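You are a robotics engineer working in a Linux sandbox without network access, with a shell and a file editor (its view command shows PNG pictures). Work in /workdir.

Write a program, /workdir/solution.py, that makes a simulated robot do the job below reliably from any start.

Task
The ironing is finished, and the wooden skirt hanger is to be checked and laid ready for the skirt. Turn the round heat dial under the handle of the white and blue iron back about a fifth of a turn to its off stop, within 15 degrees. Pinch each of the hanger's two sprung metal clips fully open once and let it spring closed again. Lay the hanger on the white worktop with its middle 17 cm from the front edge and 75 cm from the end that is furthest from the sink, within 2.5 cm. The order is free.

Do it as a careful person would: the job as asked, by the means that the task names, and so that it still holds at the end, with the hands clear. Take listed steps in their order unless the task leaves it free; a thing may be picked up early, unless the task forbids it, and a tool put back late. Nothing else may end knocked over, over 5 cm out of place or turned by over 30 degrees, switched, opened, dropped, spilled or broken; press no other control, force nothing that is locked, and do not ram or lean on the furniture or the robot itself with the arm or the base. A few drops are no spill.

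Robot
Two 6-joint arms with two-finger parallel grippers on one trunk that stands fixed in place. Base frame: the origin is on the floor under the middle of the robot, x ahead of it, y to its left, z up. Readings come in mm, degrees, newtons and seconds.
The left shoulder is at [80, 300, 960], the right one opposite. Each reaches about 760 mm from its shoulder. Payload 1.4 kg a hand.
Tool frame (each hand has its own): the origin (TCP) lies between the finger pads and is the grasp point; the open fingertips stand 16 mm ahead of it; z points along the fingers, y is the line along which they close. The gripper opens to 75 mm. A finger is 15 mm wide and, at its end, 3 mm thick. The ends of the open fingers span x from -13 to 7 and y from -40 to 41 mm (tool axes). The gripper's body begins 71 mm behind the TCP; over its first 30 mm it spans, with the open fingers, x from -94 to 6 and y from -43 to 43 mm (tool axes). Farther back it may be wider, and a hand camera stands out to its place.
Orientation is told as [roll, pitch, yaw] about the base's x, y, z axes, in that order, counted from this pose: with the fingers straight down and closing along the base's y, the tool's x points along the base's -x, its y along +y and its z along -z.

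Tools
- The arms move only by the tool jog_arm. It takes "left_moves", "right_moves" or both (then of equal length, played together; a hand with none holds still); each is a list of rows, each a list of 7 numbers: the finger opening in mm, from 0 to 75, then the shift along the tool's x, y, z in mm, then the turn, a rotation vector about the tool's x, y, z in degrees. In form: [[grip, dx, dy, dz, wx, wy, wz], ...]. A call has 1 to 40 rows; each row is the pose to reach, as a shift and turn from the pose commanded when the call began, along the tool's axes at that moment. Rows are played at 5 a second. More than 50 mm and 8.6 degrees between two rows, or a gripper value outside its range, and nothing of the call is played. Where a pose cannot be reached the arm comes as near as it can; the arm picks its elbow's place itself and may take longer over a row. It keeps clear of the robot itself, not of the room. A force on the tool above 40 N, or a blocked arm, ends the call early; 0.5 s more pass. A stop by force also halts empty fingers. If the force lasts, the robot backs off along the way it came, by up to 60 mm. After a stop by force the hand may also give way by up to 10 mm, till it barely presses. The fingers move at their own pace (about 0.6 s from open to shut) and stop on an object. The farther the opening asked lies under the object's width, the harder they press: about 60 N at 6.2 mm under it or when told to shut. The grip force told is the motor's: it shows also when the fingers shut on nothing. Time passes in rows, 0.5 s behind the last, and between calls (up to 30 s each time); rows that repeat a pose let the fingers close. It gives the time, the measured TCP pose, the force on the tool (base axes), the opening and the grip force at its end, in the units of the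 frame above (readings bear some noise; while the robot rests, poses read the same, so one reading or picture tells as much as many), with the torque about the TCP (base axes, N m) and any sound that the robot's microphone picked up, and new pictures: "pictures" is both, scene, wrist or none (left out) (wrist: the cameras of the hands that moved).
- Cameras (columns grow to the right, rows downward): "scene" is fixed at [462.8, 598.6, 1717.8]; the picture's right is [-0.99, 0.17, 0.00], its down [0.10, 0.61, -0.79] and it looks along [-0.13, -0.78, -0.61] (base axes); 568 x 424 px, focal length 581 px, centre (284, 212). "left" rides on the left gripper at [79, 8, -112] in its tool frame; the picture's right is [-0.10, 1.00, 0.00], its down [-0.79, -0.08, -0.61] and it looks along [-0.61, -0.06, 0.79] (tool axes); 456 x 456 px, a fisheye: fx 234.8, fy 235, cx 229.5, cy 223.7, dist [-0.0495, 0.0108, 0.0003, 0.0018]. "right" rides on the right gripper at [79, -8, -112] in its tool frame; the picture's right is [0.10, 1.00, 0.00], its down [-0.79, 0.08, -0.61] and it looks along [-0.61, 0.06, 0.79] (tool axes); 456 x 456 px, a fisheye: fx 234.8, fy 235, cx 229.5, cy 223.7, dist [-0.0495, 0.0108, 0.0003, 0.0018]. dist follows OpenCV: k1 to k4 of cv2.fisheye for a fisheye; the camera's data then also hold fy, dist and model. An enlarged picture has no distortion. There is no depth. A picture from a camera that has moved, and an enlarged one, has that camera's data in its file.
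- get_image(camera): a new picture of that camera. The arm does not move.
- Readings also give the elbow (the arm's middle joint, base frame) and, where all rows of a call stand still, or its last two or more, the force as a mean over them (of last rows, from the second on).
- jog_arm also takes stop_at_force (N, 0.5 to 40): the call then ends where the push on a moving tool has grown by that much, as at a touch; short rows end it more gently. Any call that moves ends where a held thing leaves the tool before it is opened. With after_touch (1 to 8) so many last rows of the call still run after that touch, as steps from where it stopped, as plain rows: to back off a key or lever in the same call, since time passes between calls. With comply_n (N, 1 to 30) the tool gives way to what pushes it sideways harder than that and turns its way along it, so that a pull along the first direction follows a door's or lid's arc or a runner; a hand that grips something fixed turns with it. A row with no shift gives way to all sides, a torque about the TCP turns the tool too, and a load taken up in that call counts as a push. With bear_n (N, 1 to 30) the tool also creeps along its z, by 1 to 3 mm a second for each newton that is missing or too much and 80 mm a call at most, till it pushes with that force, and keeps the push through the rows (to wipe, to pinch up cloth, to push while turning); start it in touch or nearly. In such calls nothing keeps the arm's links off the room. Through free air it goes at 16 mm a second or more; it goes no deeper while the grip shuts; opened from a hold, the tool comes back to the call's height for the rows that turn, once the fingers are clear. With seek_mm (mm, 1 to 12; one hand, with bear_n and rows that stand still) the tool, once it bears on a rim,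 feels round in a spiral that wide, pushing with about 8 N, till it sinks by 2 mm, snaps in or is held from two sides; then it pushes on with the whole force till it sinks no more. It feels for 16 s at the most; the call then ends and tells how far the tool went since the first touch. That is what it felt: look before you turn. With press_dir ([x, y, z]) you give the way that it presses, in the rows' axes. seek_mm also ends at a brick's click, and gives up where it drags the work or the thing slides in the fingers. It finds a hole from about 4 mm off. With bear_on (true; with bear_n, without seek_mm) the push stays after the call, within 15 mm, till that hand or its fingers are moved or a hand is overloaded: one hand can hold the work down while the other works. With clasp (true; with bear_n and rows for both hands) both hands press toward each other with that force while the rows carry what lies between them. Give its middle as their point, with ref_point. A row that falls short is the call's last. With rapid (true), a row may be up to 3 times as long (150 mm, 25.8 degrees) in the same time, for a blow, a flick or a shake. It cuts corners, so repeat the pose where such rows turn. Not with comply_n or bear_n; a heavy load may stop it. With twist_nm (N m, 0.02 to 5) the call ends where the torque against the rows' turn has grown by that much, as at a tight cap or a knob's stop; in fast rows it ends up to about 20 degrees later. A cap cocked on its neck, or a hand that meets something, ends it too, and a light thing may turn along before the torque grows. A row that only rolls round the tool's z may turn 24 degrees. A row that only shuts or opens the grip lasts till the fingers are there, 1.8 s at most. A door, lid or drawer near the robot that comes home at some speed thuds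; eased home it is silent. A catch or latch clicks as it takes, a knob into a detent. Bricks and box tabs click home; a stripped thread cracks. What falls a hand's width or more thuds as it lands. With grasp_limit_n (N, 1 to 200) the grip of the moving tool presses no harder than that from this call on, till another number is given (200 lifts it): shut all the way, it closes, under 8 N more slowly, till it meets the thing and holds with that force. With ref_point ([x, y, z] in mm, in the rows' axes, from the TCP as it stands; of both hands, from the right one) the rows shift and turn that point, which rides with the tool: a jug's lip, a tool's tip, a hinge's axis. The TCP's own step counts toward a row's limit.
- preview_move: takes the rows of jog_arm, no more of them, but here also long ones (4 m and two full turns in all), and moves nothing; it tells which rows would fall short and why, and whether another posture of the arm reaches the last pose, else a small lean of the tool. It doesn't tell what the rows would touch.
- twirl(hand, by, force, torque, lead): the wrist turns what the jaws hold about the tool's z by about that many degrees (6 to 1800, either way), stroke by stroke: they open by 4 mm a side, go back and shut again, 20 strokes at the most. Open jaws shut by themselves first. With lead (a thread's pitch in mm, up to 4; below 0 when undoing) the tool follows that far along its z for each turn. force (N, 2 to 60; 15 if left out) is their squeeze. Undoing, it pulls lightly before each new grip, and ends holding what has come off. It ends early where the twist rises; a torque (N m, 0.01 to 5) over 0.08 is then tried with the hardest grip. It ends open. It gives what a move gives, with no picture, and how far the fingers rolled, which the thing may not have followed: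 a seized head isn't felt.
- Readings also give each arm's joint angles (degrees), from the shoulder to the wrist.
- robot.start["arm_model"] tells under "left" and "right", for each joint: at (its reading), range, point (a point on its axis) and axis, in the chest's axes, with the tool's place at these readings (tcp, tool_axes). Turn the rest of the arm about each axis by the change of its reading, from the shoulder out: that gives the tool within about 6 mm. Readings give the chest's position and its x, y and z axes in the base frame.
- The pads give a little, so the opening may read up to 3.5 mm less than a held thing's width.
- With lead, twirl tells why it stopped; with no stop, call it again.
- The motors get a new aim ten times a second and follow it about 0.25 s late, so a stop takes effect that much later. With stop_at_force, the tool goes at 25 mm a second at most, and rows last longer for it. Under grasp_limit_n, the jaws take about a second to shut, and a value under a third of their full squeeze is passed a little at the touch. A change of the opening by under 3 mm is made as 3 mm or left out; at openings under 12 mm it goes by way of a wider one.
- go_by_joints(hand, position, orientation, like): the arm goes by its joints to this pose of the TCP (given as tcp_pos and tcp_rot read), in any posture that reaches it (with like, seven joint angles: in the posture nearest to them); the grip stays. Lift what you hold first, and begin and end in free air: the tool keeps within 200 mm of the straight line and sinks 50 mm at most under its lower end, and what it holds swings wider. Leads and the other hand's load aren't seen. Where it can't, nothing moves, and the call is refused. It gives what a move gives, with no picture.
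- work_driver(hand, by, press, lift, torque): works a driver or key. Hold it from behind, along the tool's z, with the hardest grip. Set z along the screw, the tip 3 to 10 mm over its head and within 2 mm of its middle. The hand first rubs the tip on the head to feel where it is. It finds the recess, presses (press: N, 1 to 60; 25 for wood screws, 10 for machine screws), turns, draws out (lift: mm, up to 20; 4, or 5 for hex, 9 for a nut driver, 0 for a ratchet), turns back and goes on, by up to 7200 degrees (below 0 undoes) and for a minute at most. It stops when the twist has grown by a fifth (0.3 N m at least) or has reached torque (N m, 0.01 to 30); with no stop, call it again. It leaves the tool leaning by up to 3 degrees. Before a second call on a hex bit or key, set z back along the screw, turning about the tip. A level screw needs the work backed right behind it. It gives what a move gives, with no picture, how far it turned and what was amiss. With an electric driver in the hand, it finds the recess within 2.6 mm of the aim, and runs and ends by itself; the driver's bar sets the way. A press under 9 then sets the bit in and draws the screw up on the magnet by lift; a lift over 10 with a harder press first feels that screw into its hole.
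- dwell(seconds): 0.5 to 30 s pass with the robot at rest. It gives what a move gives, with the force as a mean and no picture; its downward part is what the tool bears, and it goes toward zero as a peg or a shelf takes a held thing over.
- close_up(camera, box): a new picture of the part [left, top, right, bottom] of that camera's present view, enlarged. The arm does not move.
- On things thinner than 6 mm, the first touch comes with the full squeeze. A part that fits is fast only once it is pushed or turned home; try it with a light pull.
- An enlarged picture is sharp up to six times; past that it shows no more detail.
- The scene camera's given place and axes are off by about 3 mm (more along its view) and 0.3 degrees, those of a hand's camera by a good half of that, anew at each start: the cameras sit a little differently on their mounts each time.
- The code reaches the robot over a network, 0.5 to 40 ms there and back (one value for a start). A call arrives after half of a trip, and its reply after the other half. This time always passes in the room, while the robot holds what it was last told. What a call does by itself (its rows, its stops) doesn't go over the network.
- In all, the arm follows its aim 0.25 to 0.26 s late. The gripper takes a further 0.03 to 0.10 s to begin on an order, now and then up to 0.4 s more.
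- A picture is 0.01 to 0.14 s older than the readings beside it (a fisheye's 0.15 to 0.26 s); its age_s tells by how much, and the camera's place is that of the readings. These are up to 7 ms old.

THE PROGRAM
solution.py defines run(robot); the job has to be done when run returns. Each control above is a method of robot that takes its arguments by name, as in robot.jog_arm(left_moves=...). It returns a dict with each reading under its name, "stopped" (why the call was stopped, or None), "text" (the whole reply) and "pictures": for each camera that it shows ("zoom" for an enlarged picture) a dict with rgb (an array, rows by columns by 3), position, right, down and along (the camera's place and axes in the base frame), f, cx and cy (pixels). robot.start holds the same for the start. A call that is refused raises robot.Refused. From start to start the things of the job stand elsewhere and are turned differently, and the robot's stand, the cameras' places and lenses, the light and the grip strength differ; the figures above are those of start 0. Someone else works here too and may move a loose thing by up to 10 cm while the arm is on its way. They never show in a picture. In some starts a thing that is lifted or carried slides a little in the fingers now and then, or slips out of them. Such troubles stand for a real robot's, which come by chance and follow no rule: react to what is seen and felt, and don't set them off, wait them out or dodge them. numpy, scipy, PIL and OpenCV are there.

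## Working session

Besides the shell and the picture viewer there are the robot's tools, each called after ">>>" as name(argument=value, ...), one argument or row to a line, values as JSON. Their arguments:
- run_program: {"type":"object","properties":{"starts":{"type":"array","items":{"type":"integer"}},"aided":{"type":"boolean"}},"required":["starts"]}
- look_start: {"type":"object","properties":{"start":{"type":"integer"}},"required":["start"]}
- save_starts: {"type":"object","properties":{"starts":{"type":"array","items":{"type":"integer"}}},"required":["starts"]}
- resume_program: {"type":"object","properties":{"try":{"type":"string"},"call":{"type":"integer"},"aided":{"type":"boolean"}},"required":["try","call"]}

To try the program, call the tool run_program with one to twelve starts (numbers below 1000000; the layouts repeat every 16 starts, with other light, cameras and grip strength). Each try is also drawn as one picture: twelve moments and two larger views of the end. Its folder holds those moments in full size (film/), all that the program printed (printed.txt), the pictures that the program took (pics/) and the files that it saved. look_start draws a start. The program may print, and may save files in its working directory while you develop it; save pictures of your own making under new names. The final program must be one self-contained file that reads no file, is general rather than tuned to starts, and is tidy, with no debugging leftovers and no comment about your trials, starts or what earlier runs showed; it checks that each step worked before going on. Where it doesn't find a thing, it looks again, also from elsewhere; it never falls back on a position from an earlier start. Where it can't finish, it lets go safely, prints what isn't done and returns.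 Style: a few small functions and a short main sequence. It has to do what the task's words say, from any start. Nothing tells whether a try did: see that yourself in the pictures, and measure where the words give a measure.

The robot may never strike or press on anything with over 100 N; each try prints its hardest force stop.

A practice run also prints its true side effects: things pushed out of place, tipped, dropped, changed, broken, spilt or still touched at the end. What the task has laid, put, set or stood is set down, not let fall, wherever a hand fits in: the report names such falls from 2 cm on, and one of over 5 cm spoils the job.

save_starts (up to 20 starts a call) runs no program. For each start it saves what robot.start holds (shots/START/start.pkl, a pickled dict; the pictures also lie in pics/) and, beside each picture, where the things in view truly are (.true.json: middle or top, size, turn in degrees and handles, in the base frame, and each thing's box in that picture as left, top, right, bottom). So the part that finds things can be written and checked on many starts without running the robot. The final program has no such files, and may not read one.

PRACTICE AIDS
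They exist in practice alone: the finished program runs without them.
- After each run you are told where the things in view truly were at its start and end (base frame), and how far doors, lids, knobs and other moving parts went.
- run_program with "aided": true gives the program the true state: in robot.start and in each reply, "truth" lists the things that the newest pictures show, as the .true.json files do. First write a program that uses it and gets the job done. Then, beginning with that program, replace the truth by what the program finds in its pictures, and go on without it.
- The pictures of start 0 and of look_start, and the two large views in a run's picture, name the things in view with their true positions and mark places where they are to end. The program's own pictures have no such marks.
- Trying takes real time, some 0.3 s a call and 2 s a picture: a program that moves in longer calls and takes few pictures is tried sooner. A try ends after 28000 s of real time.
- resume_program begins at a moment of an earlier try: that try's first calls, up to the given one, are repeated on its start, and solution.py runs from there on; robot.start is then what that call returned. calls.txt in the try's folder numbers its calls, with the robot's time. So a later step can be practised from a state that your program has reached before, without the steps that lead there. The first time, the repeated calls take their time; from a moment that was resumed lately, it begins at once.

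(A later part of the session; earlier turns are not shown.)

>>> run_program(
  starts=[1,2,11,14],
)

```text
start 1: the program ran to its end; ended at 48 s after 40 calls; force stops 0; side effects: iron dial is still touched; picture: runs/007_start1/film.png
truly, at the start (base frame, mm): steam iron heat dial middle [625.0, -471.0, 1018.0], turned to 70.0 degrees (shut 0.0, open 270.0); skirt hanger left clip middle [629.0, -260.0, 923.0], turned to -0.0 degrees (shut 0.0, open 22.0); skirt hanger right clip middle [409.0, -260.0, 923.0], turned to -0.0 degrees (shut 0.0, open 22.0); skirt hanger middle [519.0, -281.0, 916.0], turned -180.0 degrees; white worktop top [530.0, -50.0, 910.0], turned -180.0 degrees; washer programme dial middle [349.0, 270.0, 754.0], turned to 0.0 degrees (shut 0.0, open 300.0); washer start button middle [355.0, 473.0, 730.0], slid to -0.0 (shut 0.0, open 3.0); washer extra rinse button middle [355.0, 517.0, 730.0], slid to -0.0 (shut 0.0, open 3.0); washer spin speed button middle [355.0, 561.0, 730.0], slid to -0.0 (shut 0.0, open 3.0); bucket handle middle [399.0, 81.0, 666.0], turned to -0.0 degrees (shut 0.0, open 200.0); boiler mains switch middle [261.0, -587.0, 1101.0], turned to 10.0 degrees (shut -10.0, open 10.0); steam iron middle [619.0, -469.0, 1035.0], turned 160.0 degrees; steam iron cord middle [671.0, -538.0, 918.0]; bucket middle [452.0, 5.0, 601.0], turned -180.0 degrees
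truly, at the end (base frame, mm): steam iron heat dial middle [628.0, -484.0, 1018.0], turned to 69.1 degrees (shut 0.0, open 270.0); skirt hanger left clip middle [629.0, -260.0, 923.0], turned to -0.0 degrees (shut 0.0, open 22.0); skirt hanger right clip middle [409.0, -260.0, 923.0], turned to -0.0 degrees (shut 0.0, open 22.0); skirt hanger middle [519.0, -281.0, 916.0], turned -180.0 degrees; white worktop top [530.0, -50.0, 910.0], turned -180.0 degrees; steam iron middle [622.0, -482.0, 1035.0], turned 158.0 degrees; washer programme dial middle [349.0, 270.0, 754.0], turned to 0.0 degrees (shut 0.0, open 300.0); steam iron cord middle [672.0, -540.0, 918.0]; stuffed rag bag middle [810.0, -394.0, 942.0]; washer start button middle [355.0, 473.0, 730.0], slid to -0.0 (shut 0.0, open 3.0); washer extra rinse button middle [355.0, 517.0, 730.0], slid to -0.0 (shut 0.0, open 3.0); washer spin speed button middle [355.0, 561.0, 730.0], slid to -0.0 (shut 0.0, open 3.0); bucket handle middle [399.0, 81.0, 666.0], turned to -0.0 degrees (shut 0.0, open 200.0); sponge middle [835.0, -188.0, 930.0]; steam iron plug middle [980.0, -525.0, 1000.0], turned -90.0 degrees; boiler mains switch middle [261.0, -587.0, 1101.0], turned to 10.0 degrees (shut -10.0, open 10.0)
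truly, parts that move: steam iron heat dial turns from 0 (shut) to 270 (open) degrees: 70 at the start, 69.1 to 70 on the way, 69.1 at the end; skirt hanger left clip turns from 0 (shut) to 22 (open) degrees: -0 at the start, -0 to -0 on the way, -0 at the end; skirt hanger right clip turns from 0 (shut) to 22 (open) degrees: -0 at the start, -0 to -0 on the way, -0 at the end; washer programme dial turns from 0 (shut) to 300 (open) degrees: 0 at the start, 0 to 0 on the way, 0 at the end; washer start button slides from 0 (shut) to 3 (open) mm: -0 at the start, -0 to -0 on the way, -0 at the end; washer extra rinse button slides from 0 (shut) to 3 (open) mm: -0 at the start, -0 to -0 on the way, -0 at the end; washer spin speed button slides from 0 (shut) to 3 (open) mm: -0 at the start, -0 to -0 on the way, -0 at the end; bucket handle turns from 0 (shut) to 200 (open) degrees: -0 at the start, -0 to -0 on the way, -0 at the end
.1] 0.1 dq [ 0.01  0.03  0.12 -0.36 -0.04 -0.66] bias [-0.09 -0.12  0.08 -0.07  0.04  0.1 ]
(-50, 25, 20)
   err [ 5.1 12.  -0.7] 13.0 dq [ 1.14  0.11 -0.23  0.27 -0.7   0.55] bias [-0.78 -0.19  0.22 -0.23  0.46 -0.26]
   err [ 1.2  4.5 -0.7] 4.7 dq [ 0.44 -0.1   0.48 -0.64 -0.33 -0.31] bias [-1.04 -0.12 -0.07  0.16  0.66 -0.07]
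   err [ 0.3  2.1 -1.2] 2.4 dq [ 0.21  0.03  0.1   0.15 -0.01  0.  ] bias [-1.17 -0.15 -0.13  0.07  0.67 -0.07]
   err [ 0.3  1.6 -1. ] 1.9 dq [ 0.16  0.04  0.15 -0.15 -0.04 -0.03] bias [-1.26 -0.16 -0.18  0.19  0.68 -0.06]
   err [ 0.3  1.6 -1.1] 1.9 dq [ 0.16  0.12  0.03 -0.09  0.07 -0.01] bias [-1.31 -0.2  -0.18  0.22  0.62 -0.07]
   err [ 0.2 -0.9  0. ] 1.0 dq [-0.1  -0.01 -0.21  0.71 -0.15 -0.01] bias [-1.23 -0.18 -0.03 -0.23  0.71 -0.07]
(-50, -10, 20)
   err [ -4.3 -12.7  -0.1] 13.4 dq [-1.24  0.1   0.23 -0.97  0.36 -0.63] bias [-0.48 -0.24 -0.19  0.36  0.51  0.31]
   err [-1.2 -6.   0.1] 6.1 dq [-0.6  -0.01 -0.32  0.86  0.03  0.53] bias [-0.11 -0.23  0.01 -0.16  0.5  -0.01]
   err [-1.1 -2.1  1. ] 2.6 dq [-0.19 -0.01  0.14 -0.8   0.2  -0.37] bias [ 0.   -0.23 -0.08  0.32  0.4   0.21]
   err [-1.1 -1.5 -0.1] 1.9 dq [-0.15 -0.28  0.22  0.57 -0.02  0.61] bias [ 0.07 -0.07 -0.19 -0.03  0.41 -0.16]
   err [ 0.5 -0.5  3.6] 3.7 dq [-0.05 -0.13 -0.26 -0.32 -0.06 -0.41] bias [ 0.08  0.01 -0.03  0.16  0.42  0.09]
   err [-1.7 -0.6 -1.2] 2.2 dq [-0.02  0.15  0.16 -0.42  0.52 -0.44] bias [ 0.08 -0.1  -0.13  0.42  0.1   0.26]
(-30, 20, 25)
   err [ 0.8  2.2 -3.3] 4.1 dq [ 0.22  0.29 -0.03  0.23  0.05  0.5 ] bias [-0.05 -0.27 -0.11  0.28  0.07 -0.04]
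   err [-0.1  1.  -0.4] 1.1 dq [ 0.1  -0.08  0.27 -0.17 -0.09 -0.24] bias [-0.11 -0.23 -0.29  0.38  0.14  0.11]
   err [-1.2  0.3  0.7] 1.4 dq [ 0.06 -0.02 -0.11  0.24  0.47 -0.24] bias [-0.12 -0.23 -0.23  0.22 -0.16  0.2 ]
   err [1.5 0.2 2. ] 2.5 dq [-0.01  0.02 -0.36 -0.13 -0.26  0.31] bias [-0.11 -0.24 -0.02  0.29 -0.    0.02]
   err [-0.6 -0.2 -3.6] 3.7 dq [-0.03  0.    0.17  1.23 -0.1   0.41] bias [-0.1  -0.23 -0.13 -0.46  0.05 -0.23]
   err [-0.4 -0.6  0.6] 0.9 dq [-0.06 -0.01  0.15 -0.55  0.01 -0.43] bias [-0.09 -0.23 -0.18 -0.12  0.04  0.03]
(-33, 14, 25)
   err [-0.9 -0.7  3.6] 3.8 dq [-0.05 -0.15 -0.02 -0.92  0.3  -0.44] bias [-0.06 -0.14 -0.16  0.43 -0.14  0.21]
   err [ 0.2 -0.3  3.3] 3.3 dq [-0.03 -0.1  -0.58  0.5   0.2   0.29] bias [-0.05 -0.1   0.17  0.13 -0.26  0.04]
   err [0.3 0.4 0.7] 0.8 dq [ 0.03 -0.07 -0.07  0.16 -0.07  0.16] bias [-0.09 -0.08  0.22  0.03 -0.21 -0.06]

start 2: the program ran to its end; ended at 33 s after 29 calls; force stops 0; side effects: none; picture: runs/007_start2/film.png
truly, at the start (base frame, mm): steam iron heat dial middle [575.0, -421.0, 1018.0], turned to 70.0 degrees (shut 0.0, open 270.0); skirt hanger left clip middle [576.0, -85.0, 923.0], turned to -0.0 degrees (shut 0.0, open 22.0); skirt hanger right clip middle [356.0, -85.0, 923.0], turned to -0.0 degrees (shut 0.0, open 22.0); skirt hanger middle [466.0, -106.0, 916.0], turned -180.0 degrees; white worktop top [480.0, 0.0, 910.0], turned -180.0 degrees; washer programme dial middle [299.0, 320.0, 754.0], turned to 0.0 degrees (shut 0.0, open 300.0); washer start button middle [305.0, 523.0, 730.0], slid to -0.0 (shut 0.0, open 3.0); washer extra rinse button middle [305.0, 567.0, 730.0], slid to -0.0 (shut 0.0, open 3.0); steam iron middle [569.0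, -419.0, 1035.0], turned 160.0 degrees; washer spin speed button middle [305.0, 611.0, 730.0], slid to -0.0 (shut 0.0, open 3.0); steam iron cord middle [621.0, -488.0, 918.0]; detergent drawer middle [367.0, 760.0, 736.0], slid to 0.0 (shut 0.0, open 150.0)
truly, at the end (base frame, mm): steam iron heat dial middle [575.0, -421.0, 1018.0], turned to 70.0 degrees (shut 0.0, open 270.0); skirt hanger left clip middle [576.0, -85.0, 923.0], turned to -0.0 degrees (shut 0.0, open 22.0); skirt hanger right clip middle [356.0, -85.0, 923.0], turned to -0.0 degrees (shut 0.0, open 22.0); skirt hanger middle [466.0, -106.0, 916.0], turned -180.0 degrees; white worktop top [480.0, 0.0, 910.0], turned -180.0 degrees; steam iron middle [569.0, -419.0, 1035.0], turned 160.0 degrees; steam iron cord middle [621.0, -488.0, 918.0]; stuffed rag bag middle [760.0, -344.0, 942.0]; washer programme dial middle [299.0, 320.0, 754.0], turned to 0.0 degrees (shut 0.0, open 300.0); washer start button middle [305.0, 523.0, 730.0], slid to -0.0 (shut 0.0, open 3.0); washer extra rinse button middle [305.0, 567.0, 730.0], slid to -0.0 (shut 0.0, open 3.0); washer spin speed button middle [305.0, 611.0, 730.0], slid to -0.0 (shut 0.0, open 3.0); boiler mains switch middle [211.0, -537.0, 1101.0], turned to 10.0 degrees (shut -10.0, open 10.0); steam iron plug middle [930.0, -475.0, 1000.0], turned -90.0 degrees; detergent drawer middle [367.0, 760.0, 736.0], slid to 0.0 (shut 0.0, open 150.0)
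truly, parts that move: steam iron heat dial turns from 0 (shut) to 270 (open) degrees: 70 at the start, 70 to 70 on the way, 70 at the end; skirt hanger left clip turns from 0 (shut) to 22 (open) degrees: -0 at the start, -0 to -0 on the way, -0 at the end; skirt hanger right clip turns from 0 (shut) to 22 (open) degrees: -0 at the start, -0 to -0 on the way, -0 at the end; washer programme dial turns from 0 (shut) to 300 (open) degrees: 0 at the start, 0 to 0 on the way, 0 at the end; washer start button slides from 0 (shut) to 3 (open) mm: -0 at the start, -0 to -0 on the way, -0 at the end; washer extra rinse button slides from 0 (shut) to 3 (open) mm: -0 at the start, -0 to -0 on the way, -0 at the end; washer spin speed button slides from 0 (shut) to 3 (open) mm: -0 at the start, -0 to -0 on the way, -0 at the end; detergent drawer slides from 0 (shut) to 150 (open) mm: 0 at the start, 0 to 0 on the way, 0 at the end
[ 562.7 -413.4 1018.3] [-0.9  0.3 -0.2]
(-100, 25, 45)
   err [2.2 1.4 1.2] 2.9 dq [ 0.07  0.18 -0.68  0.34 -0.19  0.39] bias [ 0.   -0.21 -0.19  1.32  0.09  0.89]
   err [-0.7  0.3 -1.3] 1.5 dq [ 0.06 -0.03  0.07  0.73  0.07  0.52] bias [-0.01 -0.17 -0.24  0.88  0.04  0.58]
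   err [1.1 0.6 1.3] 1.8 dq [ 0.02 -0.04 -0.26  0.13 -0.22 -0.02] bias [-0.02 -0.17 -0.07  0.8   0.19  0.6 ]
   err [-1.3 -0.4  1.3] 1.9 dq [ 0.   -0.17  0.34 -1.03  0.23 -0.71] bias [-0.01 -0.08 -0.28  1.44  0.05  1.02]
   err [-0.4  0.1 -2. ] 2.0 dq [ 0.02  0.04 -0.04  1.28  0.    0.71] bias [-0.02 -0.13 -0.25  0.66  0.05  0.58]
   err [1.5 0.6 3.9] 4.3 dq [ 0.01 -0.09 -0.5  -0.62 -0.08 -0.25] bias [-0.01 -0.08  0.03  1.04  0.1   0.74]
(-70, 25, 20)
   err [-0.6  0.1 -2.7] 2.7 dq [0.03 0.17 0.18 0.18 0.15 0.26] bias [-0.03 -0.18 -0.04  0.94  0.    0.58]
   err [0.5 0.2 0.5] 0.7 dq [ 0.01 -0.12  0.04  0.01 -0.25  0.16] bias [-0.02 -0.09 -0.05  0.96  0.17  0.48]
(-50, 25, 20)
   err [-0.7  0.6 -2.5] 2.6 dq [ 0.08 -0.02  0.31  0.44 -0.03  0.45] bias [-0.07 -0.08 -0.23  0.7   0.19  0.22]
   err [0.2 0.3 0.1] 0.3 dq [ 0.03 -0.05  0.05  0.02 -0.12 -0.05] bias [-0.08 -0.06 -0.26  0.69  0.24  0.25]
(-50, -10, 20)
   err [-0.2  0.4  0.2] 0.5 dq [ 0.06 -0.04  0.03  0.08  0.02 -0.19] bias [-0.09 -0.04 -0.28  0.65  0.23  0.37]
(-30, 20, 25)
   err [-0.1  0.5 -1.3] 1.4 dq [ 0.07  0.2  -0.12  0.34  0.2  -0.04] bias [-0.13 -0.16 -0.21  0.44  0.11  0.42]
   err [-0.2 -0.5  0.7] 0.8 dq [-0.06  0.   -0.02 -0.53  0.14  0.33] bias [-0.09 -0.16 -0.22  0.76  0.02  0.22]
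(-33, 14, 25)
   err [-0.3 -0.6 -0.4] 0.8 dq [-0.05  0.28 -0.17 -0.26  0.35 -0.49] bias [-0.06 -0.33 -0.12  0.93 -0.2   0.52]

start 11: the program ran to its end; ended at 51 s after 44 calls; force stops 0; side effects: none; picture: runs/007_start11/film.png
truly, at the start (base frame, mm): steam iron heat dial middle [575.0, -571.0, 1018.0], turned to 70.0 degrees (shut 0.0, open 270.0); skirt hanger left clip middle [554.0, -148.0, 923.0], turned to -0.0 degrees (shut 0.0, open 22.0); skirt hanger right clip middle [334.0, -148.0, 923.0], turned to -0.0 degrees (shut 0.0, open 22.0); skirt hanger middle [444.0, -169.0, 916.0], turned -180.0 degrees; white worktop top [480.0, -150.0, 910.0], turned -180.0 degrees; washer programme dial middle [299.0, 170.0, 754.0], turned to 0.0 degrees (shut 0.0, open 300.0); washer start button middle [305.0, 373.0, 730.0], slid to -0.0 (shut 0.0, open 3.0); washer extra rinse button middle [305.0, 417.0, 730.0], slid to -0.0 (shut 0.0, open 3.0); washer spin speed button middle [305.0, 461.0, 730.0], slid to -0.0 (shut 0.0, open 3.0); steam iron middle [569.0, -569.0, 1035.0], turned 160.0 degrees; steam iron cord middle [621.0, -638.0, 918.0]; detergent drawer middle [367.0, 610.0, 736.0], slid to 0.0 (shut 0.0, open 150.0); handkerchief middle [718.0, 422.0, 918.0], its own corners [[817.0, 533.0, 919.0], [610.0, 518.0, 918.0], [619.0, 311.0, 918.0], [826.0, 324.0, 918.0]], 100% lying open
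truly, at the end (base frame, mm): steam iron heat dial middle [575.0, -571.0, 1018.0], turned to 70.0 degrees (shut 0.0, open 270.0); skirt hanger left clip middle [554.0, -148.0, 923.0], turned to -0.0 degrees (shut 0.0, open 22.0); skirt hanger right clip middle [334.0, -148.0, 923.0], turned to -0.0 degrees (shut 0.0, open 22.0); skirt hanger middle [444.0, -169.0, 916.0], turned -180.0 degrees; white worktop top [480.0, -150.0, 910.0], turned -180.0 degrees; steam iron middle [569.0, -569.0, 1035.0], turned 160.0 degrees; steam iron cord middle [621.0, -638.0, 918.0]; stuffed rag bag middle [760.0, -494.0, 942.0]; washer programme dial middle [299.0, 170.0, 754.0], turned to 0.0 degrees (shut 0.0, open 300.0); washer start button middle [305.0, 373.0, 730.0], slid to -0.0 (shut 0.0, open 3.0); washer extra rinse button middle [305.0, 417.0, 730.0], slid to -0.0 (shut 0.0, open 3.0); washer spin speed button middle [305.0, 461.0, 730.0], slid to -0.0 (shut 0.0, open 3.0); sponge middle [785.0, -288.0, 930.0]; steam iron plug middle [930.0, -625.0, 1000.0], turned -90.0 degrees; boiler mains switch middle [211.0, -687.0, 1101.0], turned to 10.0 degrees (shut -10.0, open 10.0); sponge middle [785.0, -208.0, 930.0]
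truly, parts that move: steam iron heat dial turns from 0 (shut) to 270 (open) degrees: 70 at the start, 70 to 70 on the way, 70 at the end; skirt hanger left clip turns from 0 (shut) to 22 (open) degrees: -0 at the start, -0 to -0 on the way, -0 at the end; skirt hanger right clip turns from 0 (shut) to 22 (open) degrees: -0 at the start, -0 to -0 on the way, -0 at the end; washer programme dial turns from 0 (shut) to 300 (open) degrees: 0 at the start, 0 to 0 on the way, 0 at the end; washer start button slides from 0 (shut) to 3 (open) mm: -0 at the start, -0 to -0 on the way, -0 at the end; washer extra rinse button slides from 0 (shut) to 3 (open) mm: -0 at the start, -0 to -0 on the way, -0 at the end; washer spin speed button slides from 0 (shut) to 3 (open) mm: -0 at the start, -0 to -0 on the way, -0 at the end; detergent drawer slides from 0 (shut) to 150 (open) mm: 0 at the start, 0 to 0 on the way, 0 at the end
 [ 0.8  0.1 -1.1] 1.3 dq [-0.    0.11  0.2  -0.54 -0.3  -0.17] bias [-0.1  -0.3  -0.    0.16 -0.06  0.13]
   err [-0.3 -0.1  0.8] 0.9 dq [-0.01 -0.14  0.11 -0.17 -0.02  0.06] bias [-0.1  -0.2  -0.07  0.26 -0.05  0.07]
(-50, 25, 20)
   err [ 0.4  0.5 -1.7] 1.8 dq [ 0.07  0.3  -0.07 -0.17  0.15 -0.2 ] bias [-0.14 -0.38 -0.02  0.37 -0.14  0.2 ]
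   err [-0.4  0.3 -1.5] 1.5 dq [ 0.   -0.28  0.35  0.74 -0.35  0.35] bias [-0.13 -0.22 -0.24 -0.1   0.09 -0.01]
   err [-0.4 -0.8  2.9] 3.1 dq [-0.06 -0.05 -0.33 -0.19  0.29 -0.15] bias [-0.09 -0.19 -0.04  0.01 -0.08  0.08]
   err [ 1.1  0.8 -1. ] 1.7 dq [ 0.08  0.06 -0.12  0.47 -0.21  0.2 ] bias [-0.15 -0.22  0.03 -0.3   0.05 -0.07]
   err [-2.1 -0.8 -1.1] 2.5 dq [-0.07 -0.01  0.43 -0.56  0.33 -0.37] bias [-0.1  -0.21 -0.24  0.04 -0.15  0.15]
   err [2.1 0.4 3.4] 4.1 dq [ 0.04 -0.04 -0.49 -0.1  -0.32 -0.02] bias [-0.13 -0.2   0.05  0.1   0.04  0.17]
(-50, -10, 20)
   err [-2.3 -0.8  1.2] 2.7 dq [-0.11 -0.57  0.64 -0.05 -0.06  0.36] bias [-0.05  0.14 -0.33  0.13  0.05 -0.05]
   err [0.4 0.2 0.3] 0.6 dq [ 0.06  0.23 -0.58  0.65  0.42 -0.28] bias [-0.1   0.    0.02 -0.26 -0.2   0.12]
(-30, 20, 25)
   err [ 0.5 -0.3 -3. ] 3.1 dq [-0.04  0.31  0.03  0.07 -0.13 -0.01] bias [-0.08 -0.18 -0.   -0.3  -0.13  0.11]
   err [-0.5  1.  -0.2] 1.1 dq [ 0.11 -0.07  0.15 -0.04  0.18  0.09] bias [-0.15 -0.14 -0.08 -0.27 -0.25  0.05]
   err [ 1.9 -0.3  2.7] 3.3 dq [-0.05  0.03 -0.32 -0.5  -0.37 -0.05] bias [-0.1  -0.17  0.14  0.01 -0.    0.09]
   err [-0.8  0.3 -5.1] 5.2 dq [0.02 0.21 0.24 0.77 0.13 0.41] bias [-0.12 -0.27 -0.01 -0.46 -0.08 -0.15]
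   err [1.8 0.9 2. ] 2.8 dq [ 0.11  0.17 -0.17 -0.95 -0.18 -0.59] bias [-0.17 -0.34  0.09  0.12  0.05  0.2 ]
   err [-2.  -0.5 -0.7] 2.2 dq [-0.05 -0.11  0.21  0.16  0.38  0.19] bias [-0.12 -0.26 -0.05  0.02 -0.21  0.09]
(-33, 14, 25)
   err [ 0.1 -0.7  2.4] 2.5 dq [-0.1  -0.26  0.03 -0.16 -0.28 -0.  ] bias [-0.06 -0.1  -0.07  0.12 -0.03  0.11]
   err [-1.  -0.8  1.1] 1.7 dq [-0.08 -0.16 -0.09  0.5   0.16 -0.14] bias [-0.04 -0.    0.   -0.21 -0.12  0.19]
   err [ 0.9 -0.6 -1.1] 1.6 dq [-0.08  0.3   0.07 -0.95 -0.23  0.03] bias [-0.01 -0.2  -0.05  0.37  0.04  0.15]
   err [-1.1 -0.6 -2.2] 2.5 dq [-0.07  0.06  0.06  0.52  0.21  0.41] bias [ 0.01 -0.24 -0.07  0.05 -0.09 -0.08]
   err [ 0.3 -0.5  1.1] 1.2 dq [-0.06 -0.08 -0.18  0.27 -0.1   0.15] bias [ 0.03 -0.18  0.05 -0.11 -0.03 -0.17]
   err [-1.  -0.3  0.6] 1.2 dq [-0.03 -0.04  0.28 -0.79  0.12 -0.33] bias [ 0.03 -0.18 -0.14  0.36 -0.12  0.05]

start 14: the program ran to its end; ended at 35 s after 33 calls; force stops 0; side effects: none; picture: runs/007_start14/film.png
truly, at the start (base frame, mm): steam iron heat dial middle [575.0, -621.0, 1018.0], turned to 70.0 degrees (shut 0.0, open 270.0); skirt hanger left clip middle [551.0, -194.0, 923.0], turned to -0.0 degrees (shut 0.0, open 22.0); skirt hanger right clip middle [331.0, -194.0, 923.0], turned to -0.0 degrees (shut 0.0, open 22.0); skirt hanger middle [441.0, -215.0, 916.0], turned -180.0 degrees; white worktop top [480.0, -200.0, 910.0], turned -180.0 degrees; washer start button middle [305.0, 323.0, 730.0], slid to -0.0 (shut 0.0, open 3.0); washer extra rinse button middle [305.0, 367.0, 730.0], slid to -0.0 (shut 0.0, open 3.0); washer spin speed button middle [305.0, 411.0, 730.0], slid to -0.0 (shut 0.0, open 3.0); washer programme dial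 middle [299.0, 120.0, 754.0], turned to 0.0 degrees (shut 0.0, open 300.0); steam iron middle [569.0, -619.0, 1035.0], turned 160.0 degrees; detergent drawer middle [367.0, 560.0, 736.0], slid to 0.0 (shut 0.0, open 150.0); handkerchief middle [718.0, 372.0, 918.0], its own corners [[817.0, 483.0, 919.0], [610.0, 468.0, 918.0], [619.0, 261.0, 918.0], [826.0, 274.0, 918.0]], 100% lying open
truly, at the end (base frame, mm): steam iron heat dial middle [575.0, -621.0, 1018.0], turned to 70.0 degrees (shut 0.0, open 270.0); skirt hanger left clip middle [551.0, -194.0, 923.0], turned to -0.0 degrees (shut 0.0, open 22.0); skirt hanger right clip middle [331.0, -194.0, 923.0], turned to -0.0 degrees (shut 0.0, open 22.0); skirt hanger middle [441.0, -215.0, 916.0], turned -180.0 degrees; white worktop top [480.0, -200.0, 910.0], turned -180.0 degrees; steam iron middle [569.0, -619.0, 1035.0], turned 160.0 degrees; steam iron cord middle [621.0, -688.0, 918.0]; stuffed rag bag middle [760.0, -544.0, 942.0]; washer start button middle [305.0, 323.0, 730.0], slid to -0.0 (shut 0.0, open 3.0); washer extra rinse button middle [305.0, 367.0, 730.0], slid to -0.0 (shut 0.0, open 3.0); washer spin speed button middle [305.0, 411.0, 730.0], slid to -0.0 (shut 0.0, open 3.0); washer programme dial middle [299.0, 120.0, 754.0], turned to 0.0 degrees (shut 0.0, open 300.0); sponge middle [785.0, -338.0, 930.0]; steam iron plug middle [930.0, -675.0, 1000.0], turned -90.0 degrees; boiler mains switch middle [211.0, -737.0, 1101.0], turned to 10.0 degrees (shut -10.0, open 10.0); detergent drawer middle [367.0, 560.0, 736.0], slid to 0.0 (shut 0.0, open 150.0)
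truly, parts that move: steam iron heat dial turns from 0 (shut) to 270 (open) degrees: 70 at the start, 70 to 70 on the way, 70 at the end; skirt hanger left clip turns from 0 (shut) to 22 (open) degrees: -0 at the start, -0 to -0 on the way, -0 at the end; skirt hanger right clip turns from 0 (shut) to 22 (open) degrees: -0 at the start, -0 to -0 on the way, -0 at the end; washer start button slides from 0 (shut) to 3 (open) mm: -0 at the start, -0 to -0 on the way, -0 at the end; washer extra rinse button slides from 0 (shut) to 3 (open) mm: -0 at the start, -0 to -0 on the way, -0 at the end; washer spin speed button slides from 0 (shut) to 3 (open) mm: -0 at the start, -0 to -0 on the way, -0 at the end; washer programme dial turns from 0 (shut) to 300 (open) degrees: 0 at the start, 0 to 0 on the way, 0 at the end; detergent drawer slides from 0 (shut) to 150 (open) mm: 0 at the start, 0 to 0 on the way, 0 at the end
[ 575.8 -626.3 1018.3] [-0.9  0.3 -0.2]
(-100, 25, 45)
   err [ 0.1 -0.   0.6] 0.7 dq [-0.02 -0.11  0.03  0.1  -0.15 -0.15] bias [-0.02 -0.15 -0.11  0.22  0.01  0.13]
(-70, 25, 20)
   err [-0.   0.2  1.7] 1.7 dq [-0.   -0.35 -0.19  1.01 -0.12  0.21] bias [-0.02  0.06  0.01 -0.39  0.08  0.04]
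   err [-1.4 -0.  -0.7] 1.6 dq [ 0.01  0.    0.33 -0.6   0.33  0.05] bias [-0.03  0.06 -0.22 -0.02 -0.14  0.02]
   err [ 0.8  0.4 -0.2] 0.9 dq [ 0.01  0.02  0.11 -0.27 -0.29 -0.08] bias [-0.03  0.06 -0.29  0.14  0.04  0.06]
(-50, 25, 20)
   err [ 1.2  0.3 -0.1] 1.2 dq [ 0.04  0.13 -0.25  0.13 -0.1   0.15] bias [-0.05 -0.02 -0.14  0.07  0.1  -0.01]
   err [-0.1  0.1 -0.7] 0.7 dq [ 0.02  0.13  0.06 -0.3   0.12 -0.14] bias [-0.04 -0.06 -0.17  0.27  0.02  0.1 ]
(-50, -10, 20)
   err [ 0.6  0.6 -0.4] 0.9 dq [ 0.03 -0.07  0.07  0.15 -0.23  0.25] bias [-0.05 -0.02 -0.22  0.18  0.16 -0.08]
(-30, 20, 25)
   err [-0.3 -0.2 -2.7] 2.8 dq [-0.07 -0.02  0.2   0.52 -0.23  0.15] bias [-0.01 -0.01 -0.34 -0.13  0.3  -0.14]
   err [0.2 0.5 4.9] 4.9 dq [ 0.13 -0.12 -0.42 -0.26  0.45 -0.22] bias [-0.09  0.05 -0.09  0.03  0.03  0.01]
   err [-0.2 -0.5 -1.1] 1.3 dq [-0.11 -0.08  0.18  0.18 -0.3   0.24] bias [-0.01  0.08 -0.2  -0.08  0.21 -0.13]
   err [0.3 0.2 1.1] 1.1 dq [ 0.06  0.11 -0.15 -0.35  0.21 -0.13] bias [-0.06  0.   -0.09  0.13  0.08 -0.05]
   err [-0.2 -0.4 -2.8] 2.9 dq [-0.07  0.11  0.1   0.36 -0.11  0.15] bias [-0.01 -0.03 -0.17 -0.09  0.15 -0.16]
   err [0.2 0.5 1. ] 1.1 dq [ 0.12  0.13 -0.28 -0.09  0.44 -0.02] bias [-0.09 -0.08  0.01 -0.03 -0.13 -0.13]
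(-33, 14, 25)
   err [-0.3 -1.2 -0. ] 1.2 dq [-0.17 -0.05  0.09 -0.03 -0.3  -0.06] bias [ 0.01 -0.04 -0.05 -0.01  0.06 -0.1 ]
   err [-0.5 -0.4 -0.9] 1.1 dq [-0.03  0.15  0.06 -0.32  0.16  0.07] bias [ 0.   -0.14 -0.07  0.16 -0.04 -0.15]
   err [0.9 0.2 1.5] 1.8 dq [ 0.03 -0.09 -0.31  0.56 -0.12 -0.15] bias [-0.03 -0.06  0.13 -0.18  0.06 -0.06]
   err [-1.6  0.1 -1.9] 2.5 dq [ 0.02  0.01  0.31 -0.14  0.35  0.28] bias [-0.03 -0.08 -0.06 -0.09 -0.17 -0.24]
   err [ 0.8  0.2 -0.4] 1.0 dq [ 0.   -0.01 -0.07  0.37 -0.28 -0.06] bias [-0.02 -0.07 -0.02 -0.33 -0.   -0.21]
```

```bash
cd /workdir; ls; wc -l src/* dev/*.py
```

```text
dev
pics
runs
shots
solution.py
src
start0
   15 src/05_dbg.py
   91 src/10_base.py
  125 src/20_arm.py
   39 src/30_iron.py
   75 dev/core0.py
   20 dev/dm.py
    3 dev/fr.py
   32 dev/kin.py
   33 dev/lib.py
   15 dev/mont.py
   18 dev/sph.py
   23 dev/t1.py
  489 total
```

```bash
cd /workdir; cat src/05_dbg.py src/10_base.py src/20_arm.py src/30_iron.py
```

```text
import pickle as _pk, numpy as _np
_np.set_printoptions(precision=1,suppress=True,linewidth=170)
class DBG:
    verbose=False
    @staticmethod
    def reply(arm,o):
        DBG.last=o
        ex=[t for t in o['text'].split('\n') if not t.startswith(('time_s','left_','right_','chest','right joints','left joints'))]
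        if ex: print('TEXT',ex)
    @staticmethod
    def settle(arm,pos,rot):
        if DBG.verbose: print('   err',arm.pos-pos,'%.1f'%_np.linalg.norm(arm.pos-pos),'dq',_np.array2string(arm.q-arm.goal(pos,rot,arm.q),precision=2),'bias',_np.array2string(arm.bias,precision=2))
    @staticmethod
    def save(name,obj): _pk.dump(obj,open(name+'.pkl','wb'))
def truth(o): return {t['name']:t for t in o['truth']}
import cv2
import numpy as np
from scipy.ndimage import gaussian_filter1d, map_coordinates
from scipy.optimize import least_squares
from scipy.spatial.transform import Rotation

X, Y, Z = np.eye(3)
TOP = 910.0                                 # height of the worktop


class Trouble(Exception):
    """A step did not work."""


# ---------------------------------------------------------------- geometry

def unit(v):
    return np.asarray(v, float) / np.linalg.norm(v)


def spin(vector):
    """Rotation matrix of a rotation vector in degrees."""
    return Rotation.from_rotvec(np.asarray(vector, float), degrees=True).as_matrix()


def turn_of(matrix):
    return Rotation.from_matrix(matrix).as_rotvec(degrees=True)


def project(pic, points):
    """Pixels at which a picture shows points of the base frame."""
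    d = np.asarray(points, float) - pic["position"]
    x, y, z = d @ pic["right"], d @ pic["down"], d @ pic["along"]
    if pic.get("model") == "fisheye":
        r = np.hypot(x, y) + 1e-9
        t = np.arctan2(r, z)
        scale = t * np.polyval([*pic["dist"][::-1], 1], t * t) / r
    else:
        scale = 1 / np.maximum(z, 1e-3)
    return np.stack([pic["cx"] + pic["f"] * x * scale, pic["cy"] + pic.get("fy", pic["f"]) * y * scale], -1)


def rays(pic, pixels):
    """Unit lines of sight through pixels."""
    xy = (np.asarray(pixels, float) - [pic["cx"], pic["cy"]]) / [pic["f"], pic.get("fy", pic["f"])]
    z = np.ones_like(xy[..., :1])
    if pic.get("model") == "fisheye":
        r = t = np.linalg.norm(xy, axis=-1, keepdims=True) + 1e-9
        for _ in range(8):
            t = r / np.polyval([*pic["dist"][::-1], 1], t * t)
        xy, z = xy * np.sin(t) / r, np.cos(t)
    d = xy[..., :1] * pic["right"] + xy[..., 1:] * pic["down"] + z * pic["along"]
    return d / np.linalg.norm(d, axis=-1, keepdims=True)


def on_plane(pic, pixels, point, normal=Z):
    """Where the lines of sight through pixels meet a plane."""
    d = rays(pic, pixels)
    return pic["position"] + d * ((point - pic["position"]) @ normal / (d @ normal))[..., None]


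def sample(image, pixels):
    return map_coordinates(image, [pixels[..., 1], pixels[..., 0]], order=1, cval=0.0)


def blobs(mask, least):
    """The pixels of each connected part of a mask, the largest part first."""
    _, labels, stats, _ = cv2.connectedComponentsWithStats(mask.astype(np.uint8))
    order = 1 + np.argsort(-stats[1:, 4])
    return [np.argwhere(labels == k)[:, ::-1].astype(float) for k in order if stats[k, 4] >= least]


def channels(pic, blur=0.7):
    return cv2.GaussianBlur(pic["rgb"].astype(np.float32), (0, 0), blur).transpose(2, 0, 1)


def enlarge(robot, camera, pic, points):
    """A new, enlarged picture of the given points."""
    height, width = pic["rgb"].shape[:2]
    size = np.array([width, height])
    pixels = project(pic, points)
    half = size * np.clip((np.ptp(pixels, axis=0) / size).max(), 1 / 6, 0.9) / 2
    middle = np.clip((pixels.min(0) + pixels.max(0)) / 2, half, size - half)
    box = [int(v) for v in (*(middle - half), *(middle + half))]
    return robot.close_up(camera=camera, box=box)["pictures"]["zoom"]


def picture(robot, camera):
    return robot.get_image(camera=camera)["pictures"][camera]


# -------------------------------------------------------------------- arms

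JOINTS = [0, 1, 3, 4, 5, 6]                 # the third reading is a joint that these arms lack
STICTION = np.array([0.16, 0.72, 0.5, 0.5, 0.42, 0.3])     # degrees by which a moving joint trails


class Arm:
    """One arm: its kinematics, and moves that allow for the friction in its joints."""

    def __init__(self, robot, side):
        model, chest = robot.start["arm_model"][side], np.array(robot.start["chest position"])
        self.robot, self.side, self.grip = robot, side, 75.0
        self.zero, self.range, self.axes = (np.array(model[k])[JOINTS] for k in ("at", "range", "axis"))
        self.points = np.array(model["point"])[JOINTS] + chest
        self.home = np.array(model["tcp"]) + chest, spin(turn_of(np.array(model["tool_axes"]).T))
        self.read(robot.start)
        self.aim, self.bias = self.q.copy(), np.zeros(6)

    def read(self, reply):
        self.pos = np.array(reply[f"{self.side}_tcp_pos"])
        angles = reply[f"{self.side}_tcp_rot"]
        self.rot = Rotation.from_euler("xyz", angles, degrees=True).as_matrix() * [-1, 1, -1]
        self.width = reply[f"{self.side}_grip_width"]
        self.q = self.solve(self.pos, self.rot, np.array(reply[f"{self.side}_joint angles"])[JOINTS])[0]

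    def pose(self, q):
        """Position and axes of the tool at these joint angles, and the Jacobian there."""
        rot, shift, points, axes = np.eye(3), np.zeros(3), [], []
        for point, axis, step in zip(self.points, self.axes, spin(self.axes * (q - self.zero)[:, None])):
            points.append(rot @ point + shift)
            axes.append(rot @ axis)
            shift, rot = shift + rot @ (point - step @ point), rot @ step
        pos = rot @ self.home[0] + shift
        return pos, rot @ self.home[1], np.vstack([np.radians(np.cross(axes, pos - points).T), np.transpose(axes)])

    def solve(self, pos, rot, q=(0, 40, 90, 20, 90, 0)):
        """Joint angles for a pose, and whether they reach it."""
        q = np.array(q, float)
        for _ in range(40):
            here, axes, jacobian = self.pose(q)
            error = np.r_[pos - here, turn_of(rot @ axes.T)]
            if np.linalg.norm(error) < 0.01:
                break
            step = np.linalg.solve(jacobian.T @ jacobian + 1e-3 * np.eye(6), jacobian.T @ error)
            q = np.clip(q + step / max(1, abs(step).max() / 20), *self.range.T)
        return q, np.linalg.norm(error) < 0.5

    def slack(self, pos, rot):
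        """Degrees left to the nearest joint limit at a pose, or -1 out of reach."""
        q, reached = self.solve(pos, rot)
        return abs(self.range - q[:, None]).min() if reached else -1

    def send(self, aims, **options):
        """Play joint aims as rows."""
        for first in range(0, len(aims), 40):
            part = aims[first:first + 40]
            pos, rot, _ = self.pose(self.aim)
            rows = [[self.grip, *(rot.T @ (p - pos)).tolist(), *turn_of(rot.T @ r).tolist()]
                    for p, r, _ in map(self.pose, part)]
            reply = self.robot.jog_arm(**{f"{self.side}_moves": rows}, **options)
            self.read(reply)
            self.aim = part[-1]
            DBG.reply(self, reply)
            if reply["stopped"] or np.linalg.norm(self.pos - self.pose(self.aim)[0]) > 35:
                self.aim, self.bias = self.q.copy(), np.zeros(6)
                raise Trouble(f"the {self.side} arm was held up ({reply['stopped']})")

    def follow(self, path, learn=True):
        """Go through joint angles, leading each joint by what it trails."""
        lead, last, aims = np.clip(self.aim - self.q - self.bias, -STICTION, STICTION), self.q, []
        for q in path:
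            moving = abs(q - last) > 0.04
            lead = np.where(moving, np.sign(q - last) * STICTION, lead)
            last = np.where(moving, q, last)
            aims.append(np.clip(last + lead + self.bias, *(self.range + [0.3, -0.3]).T))
        before = self.q
        self.send(aims + aims[-1:])
        if learn:
            moved = abs(self.q - before) > 0.05
            self.bias = np.clip(self.bias + np.where(moved, 0.6, 0.4) * (last - self.q), -2, 2)

    def goal(self, pos, rot, near=None):
        q, reached = self.solve(pos, rot) if near is None else self.solve(pos, rot, near)
        if not reached:
            raise Trouble(f"a pose is out of the {self.side} arm's reach")
        return q

    def swing(self, pos, rot):
        """Go to a pose by turning all joints evenly."""
        q = self.goal(pos, rot)
        poses = [self.pose(v) for v in np.linspace(self.q, q, 21)]
        pace = max(max(np.linalg.norm(a[0] - b[0]) / 25, np.linalg.norm(turn_of(a[1] @ b[1].T)) / 5)
                   for a, b in zip(poses, poses[1:]))
        self.follow(self.q + (q - self.q) * eased(20 * pace)[:, None])

    def slide(self, pos, rot=None, step=15, learn=True):
        """Go to a pose along a straight line, by about `step` mm a row."""
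        turn = np.zeros(3) if rot is None else turn_of(rot @ self.rot.T)
        path = [self.q]
        for t in eased(max(np.linalg.norm(pos - self.pos) / step, np.linalg.norm(turn) / min(4, step))):
            path.append(self.goal(self.pos + t * (pos - self.pos), spin(t * turn) @ self.rot, path[-1]))
        self.follow(path[1:], learn)

    def settle(self, pos, rot, within=1.0, step=15):
        """Slide to a pose and correct till the readings agree with it."""
        for _ in range(6):
            self.slide(pos, rot, step)
            DBG.settle(self, pos, rot)
            if np.linalg.norm(self.pos - pos) < within:
                break

    def fingers(self, opening, limit=200):
        """Open or shut the fingers with the arm at rest; gives their measured opening."""
        self.grip = float(opening)
        self.send([self.aim] * 4, grasp_limit_n=limit)
        return self.width


def eased(rows):
    """Fractions of a move, row by row, that begin and end slowly."""
    rows = int(np.ceil(rows))
    steps = np.r_[0.5, np.ones(max(rows - 1, 0)), 0.6, 0.3]
    return np.cumsum(steps) / steps.sum()


# ---------------------------------------------------------------- the iron
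# Its frame: the origin is the middle of the dial's face; seen from the handle, x points to
# the right, y up to the iron's tip and z out of the dial. It stands on its heel.

IRON_LEAN = 9.0                             # degrees by which the dial faces downward
DIAL_HEIGHT = 108.3
TANK_SEEN = np.array([-18.9, 16.3, -20.6])   # middle of the blue tank as it shows from the side
BUTTON = np.array([0.0, 55.5, 71.0])        # middle of the blue steam button on the handle


def blueness(pic):
    r, g, b = channels(pic)
    return (np.minimum(g, b) - r) / (np.maximum(g, b) + 15) * (b > 0.8 * g)


def iron_axes(yaw):
    return spin(yaw * Z) @ np.column_stack([X, Z, -Y]) @ spin(IRON_LEAN * X)


def find_iron(pic):
    """The iron's frame from the blue tank and button in a scene picture, or None."""
    parts = blobs(blueness(pic) > 0.13, 8)
    if len(parts) < 2:
        return None
    offsets = [iron_axes(0) @ point for point in (TANK_SEEN, BUTTON)]
    tank, button = (on_plane(pic, part.mean(0), (TOP + DIAL_HEIGHT + offset[2]) * Z)
                    for part, offset in zip(parts, offsets))
    seen, known = button - tank, offsets[1] - offsets[0]
    if abs(np.linalg.norm(seen) - np.linalg.norm(known)) > 20:
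        return None
    yaw = np.degrees(np.arctan2(seen[1], seen[0]) - np.arctan2(known[1], known[0]))
    return tank - spin(yaw * Z) @ offsets[0], iron_axes(yaw)


def stylus_axes(iron, slant=46, rise=12):
    """Tool axes that reach in under the handle with the fingers' sloping edge flat on the dial."""
    return iron @ spin(-rise * Z) @ spin(slant * Y) @ np.column_stack([Z, -Y, X])
```

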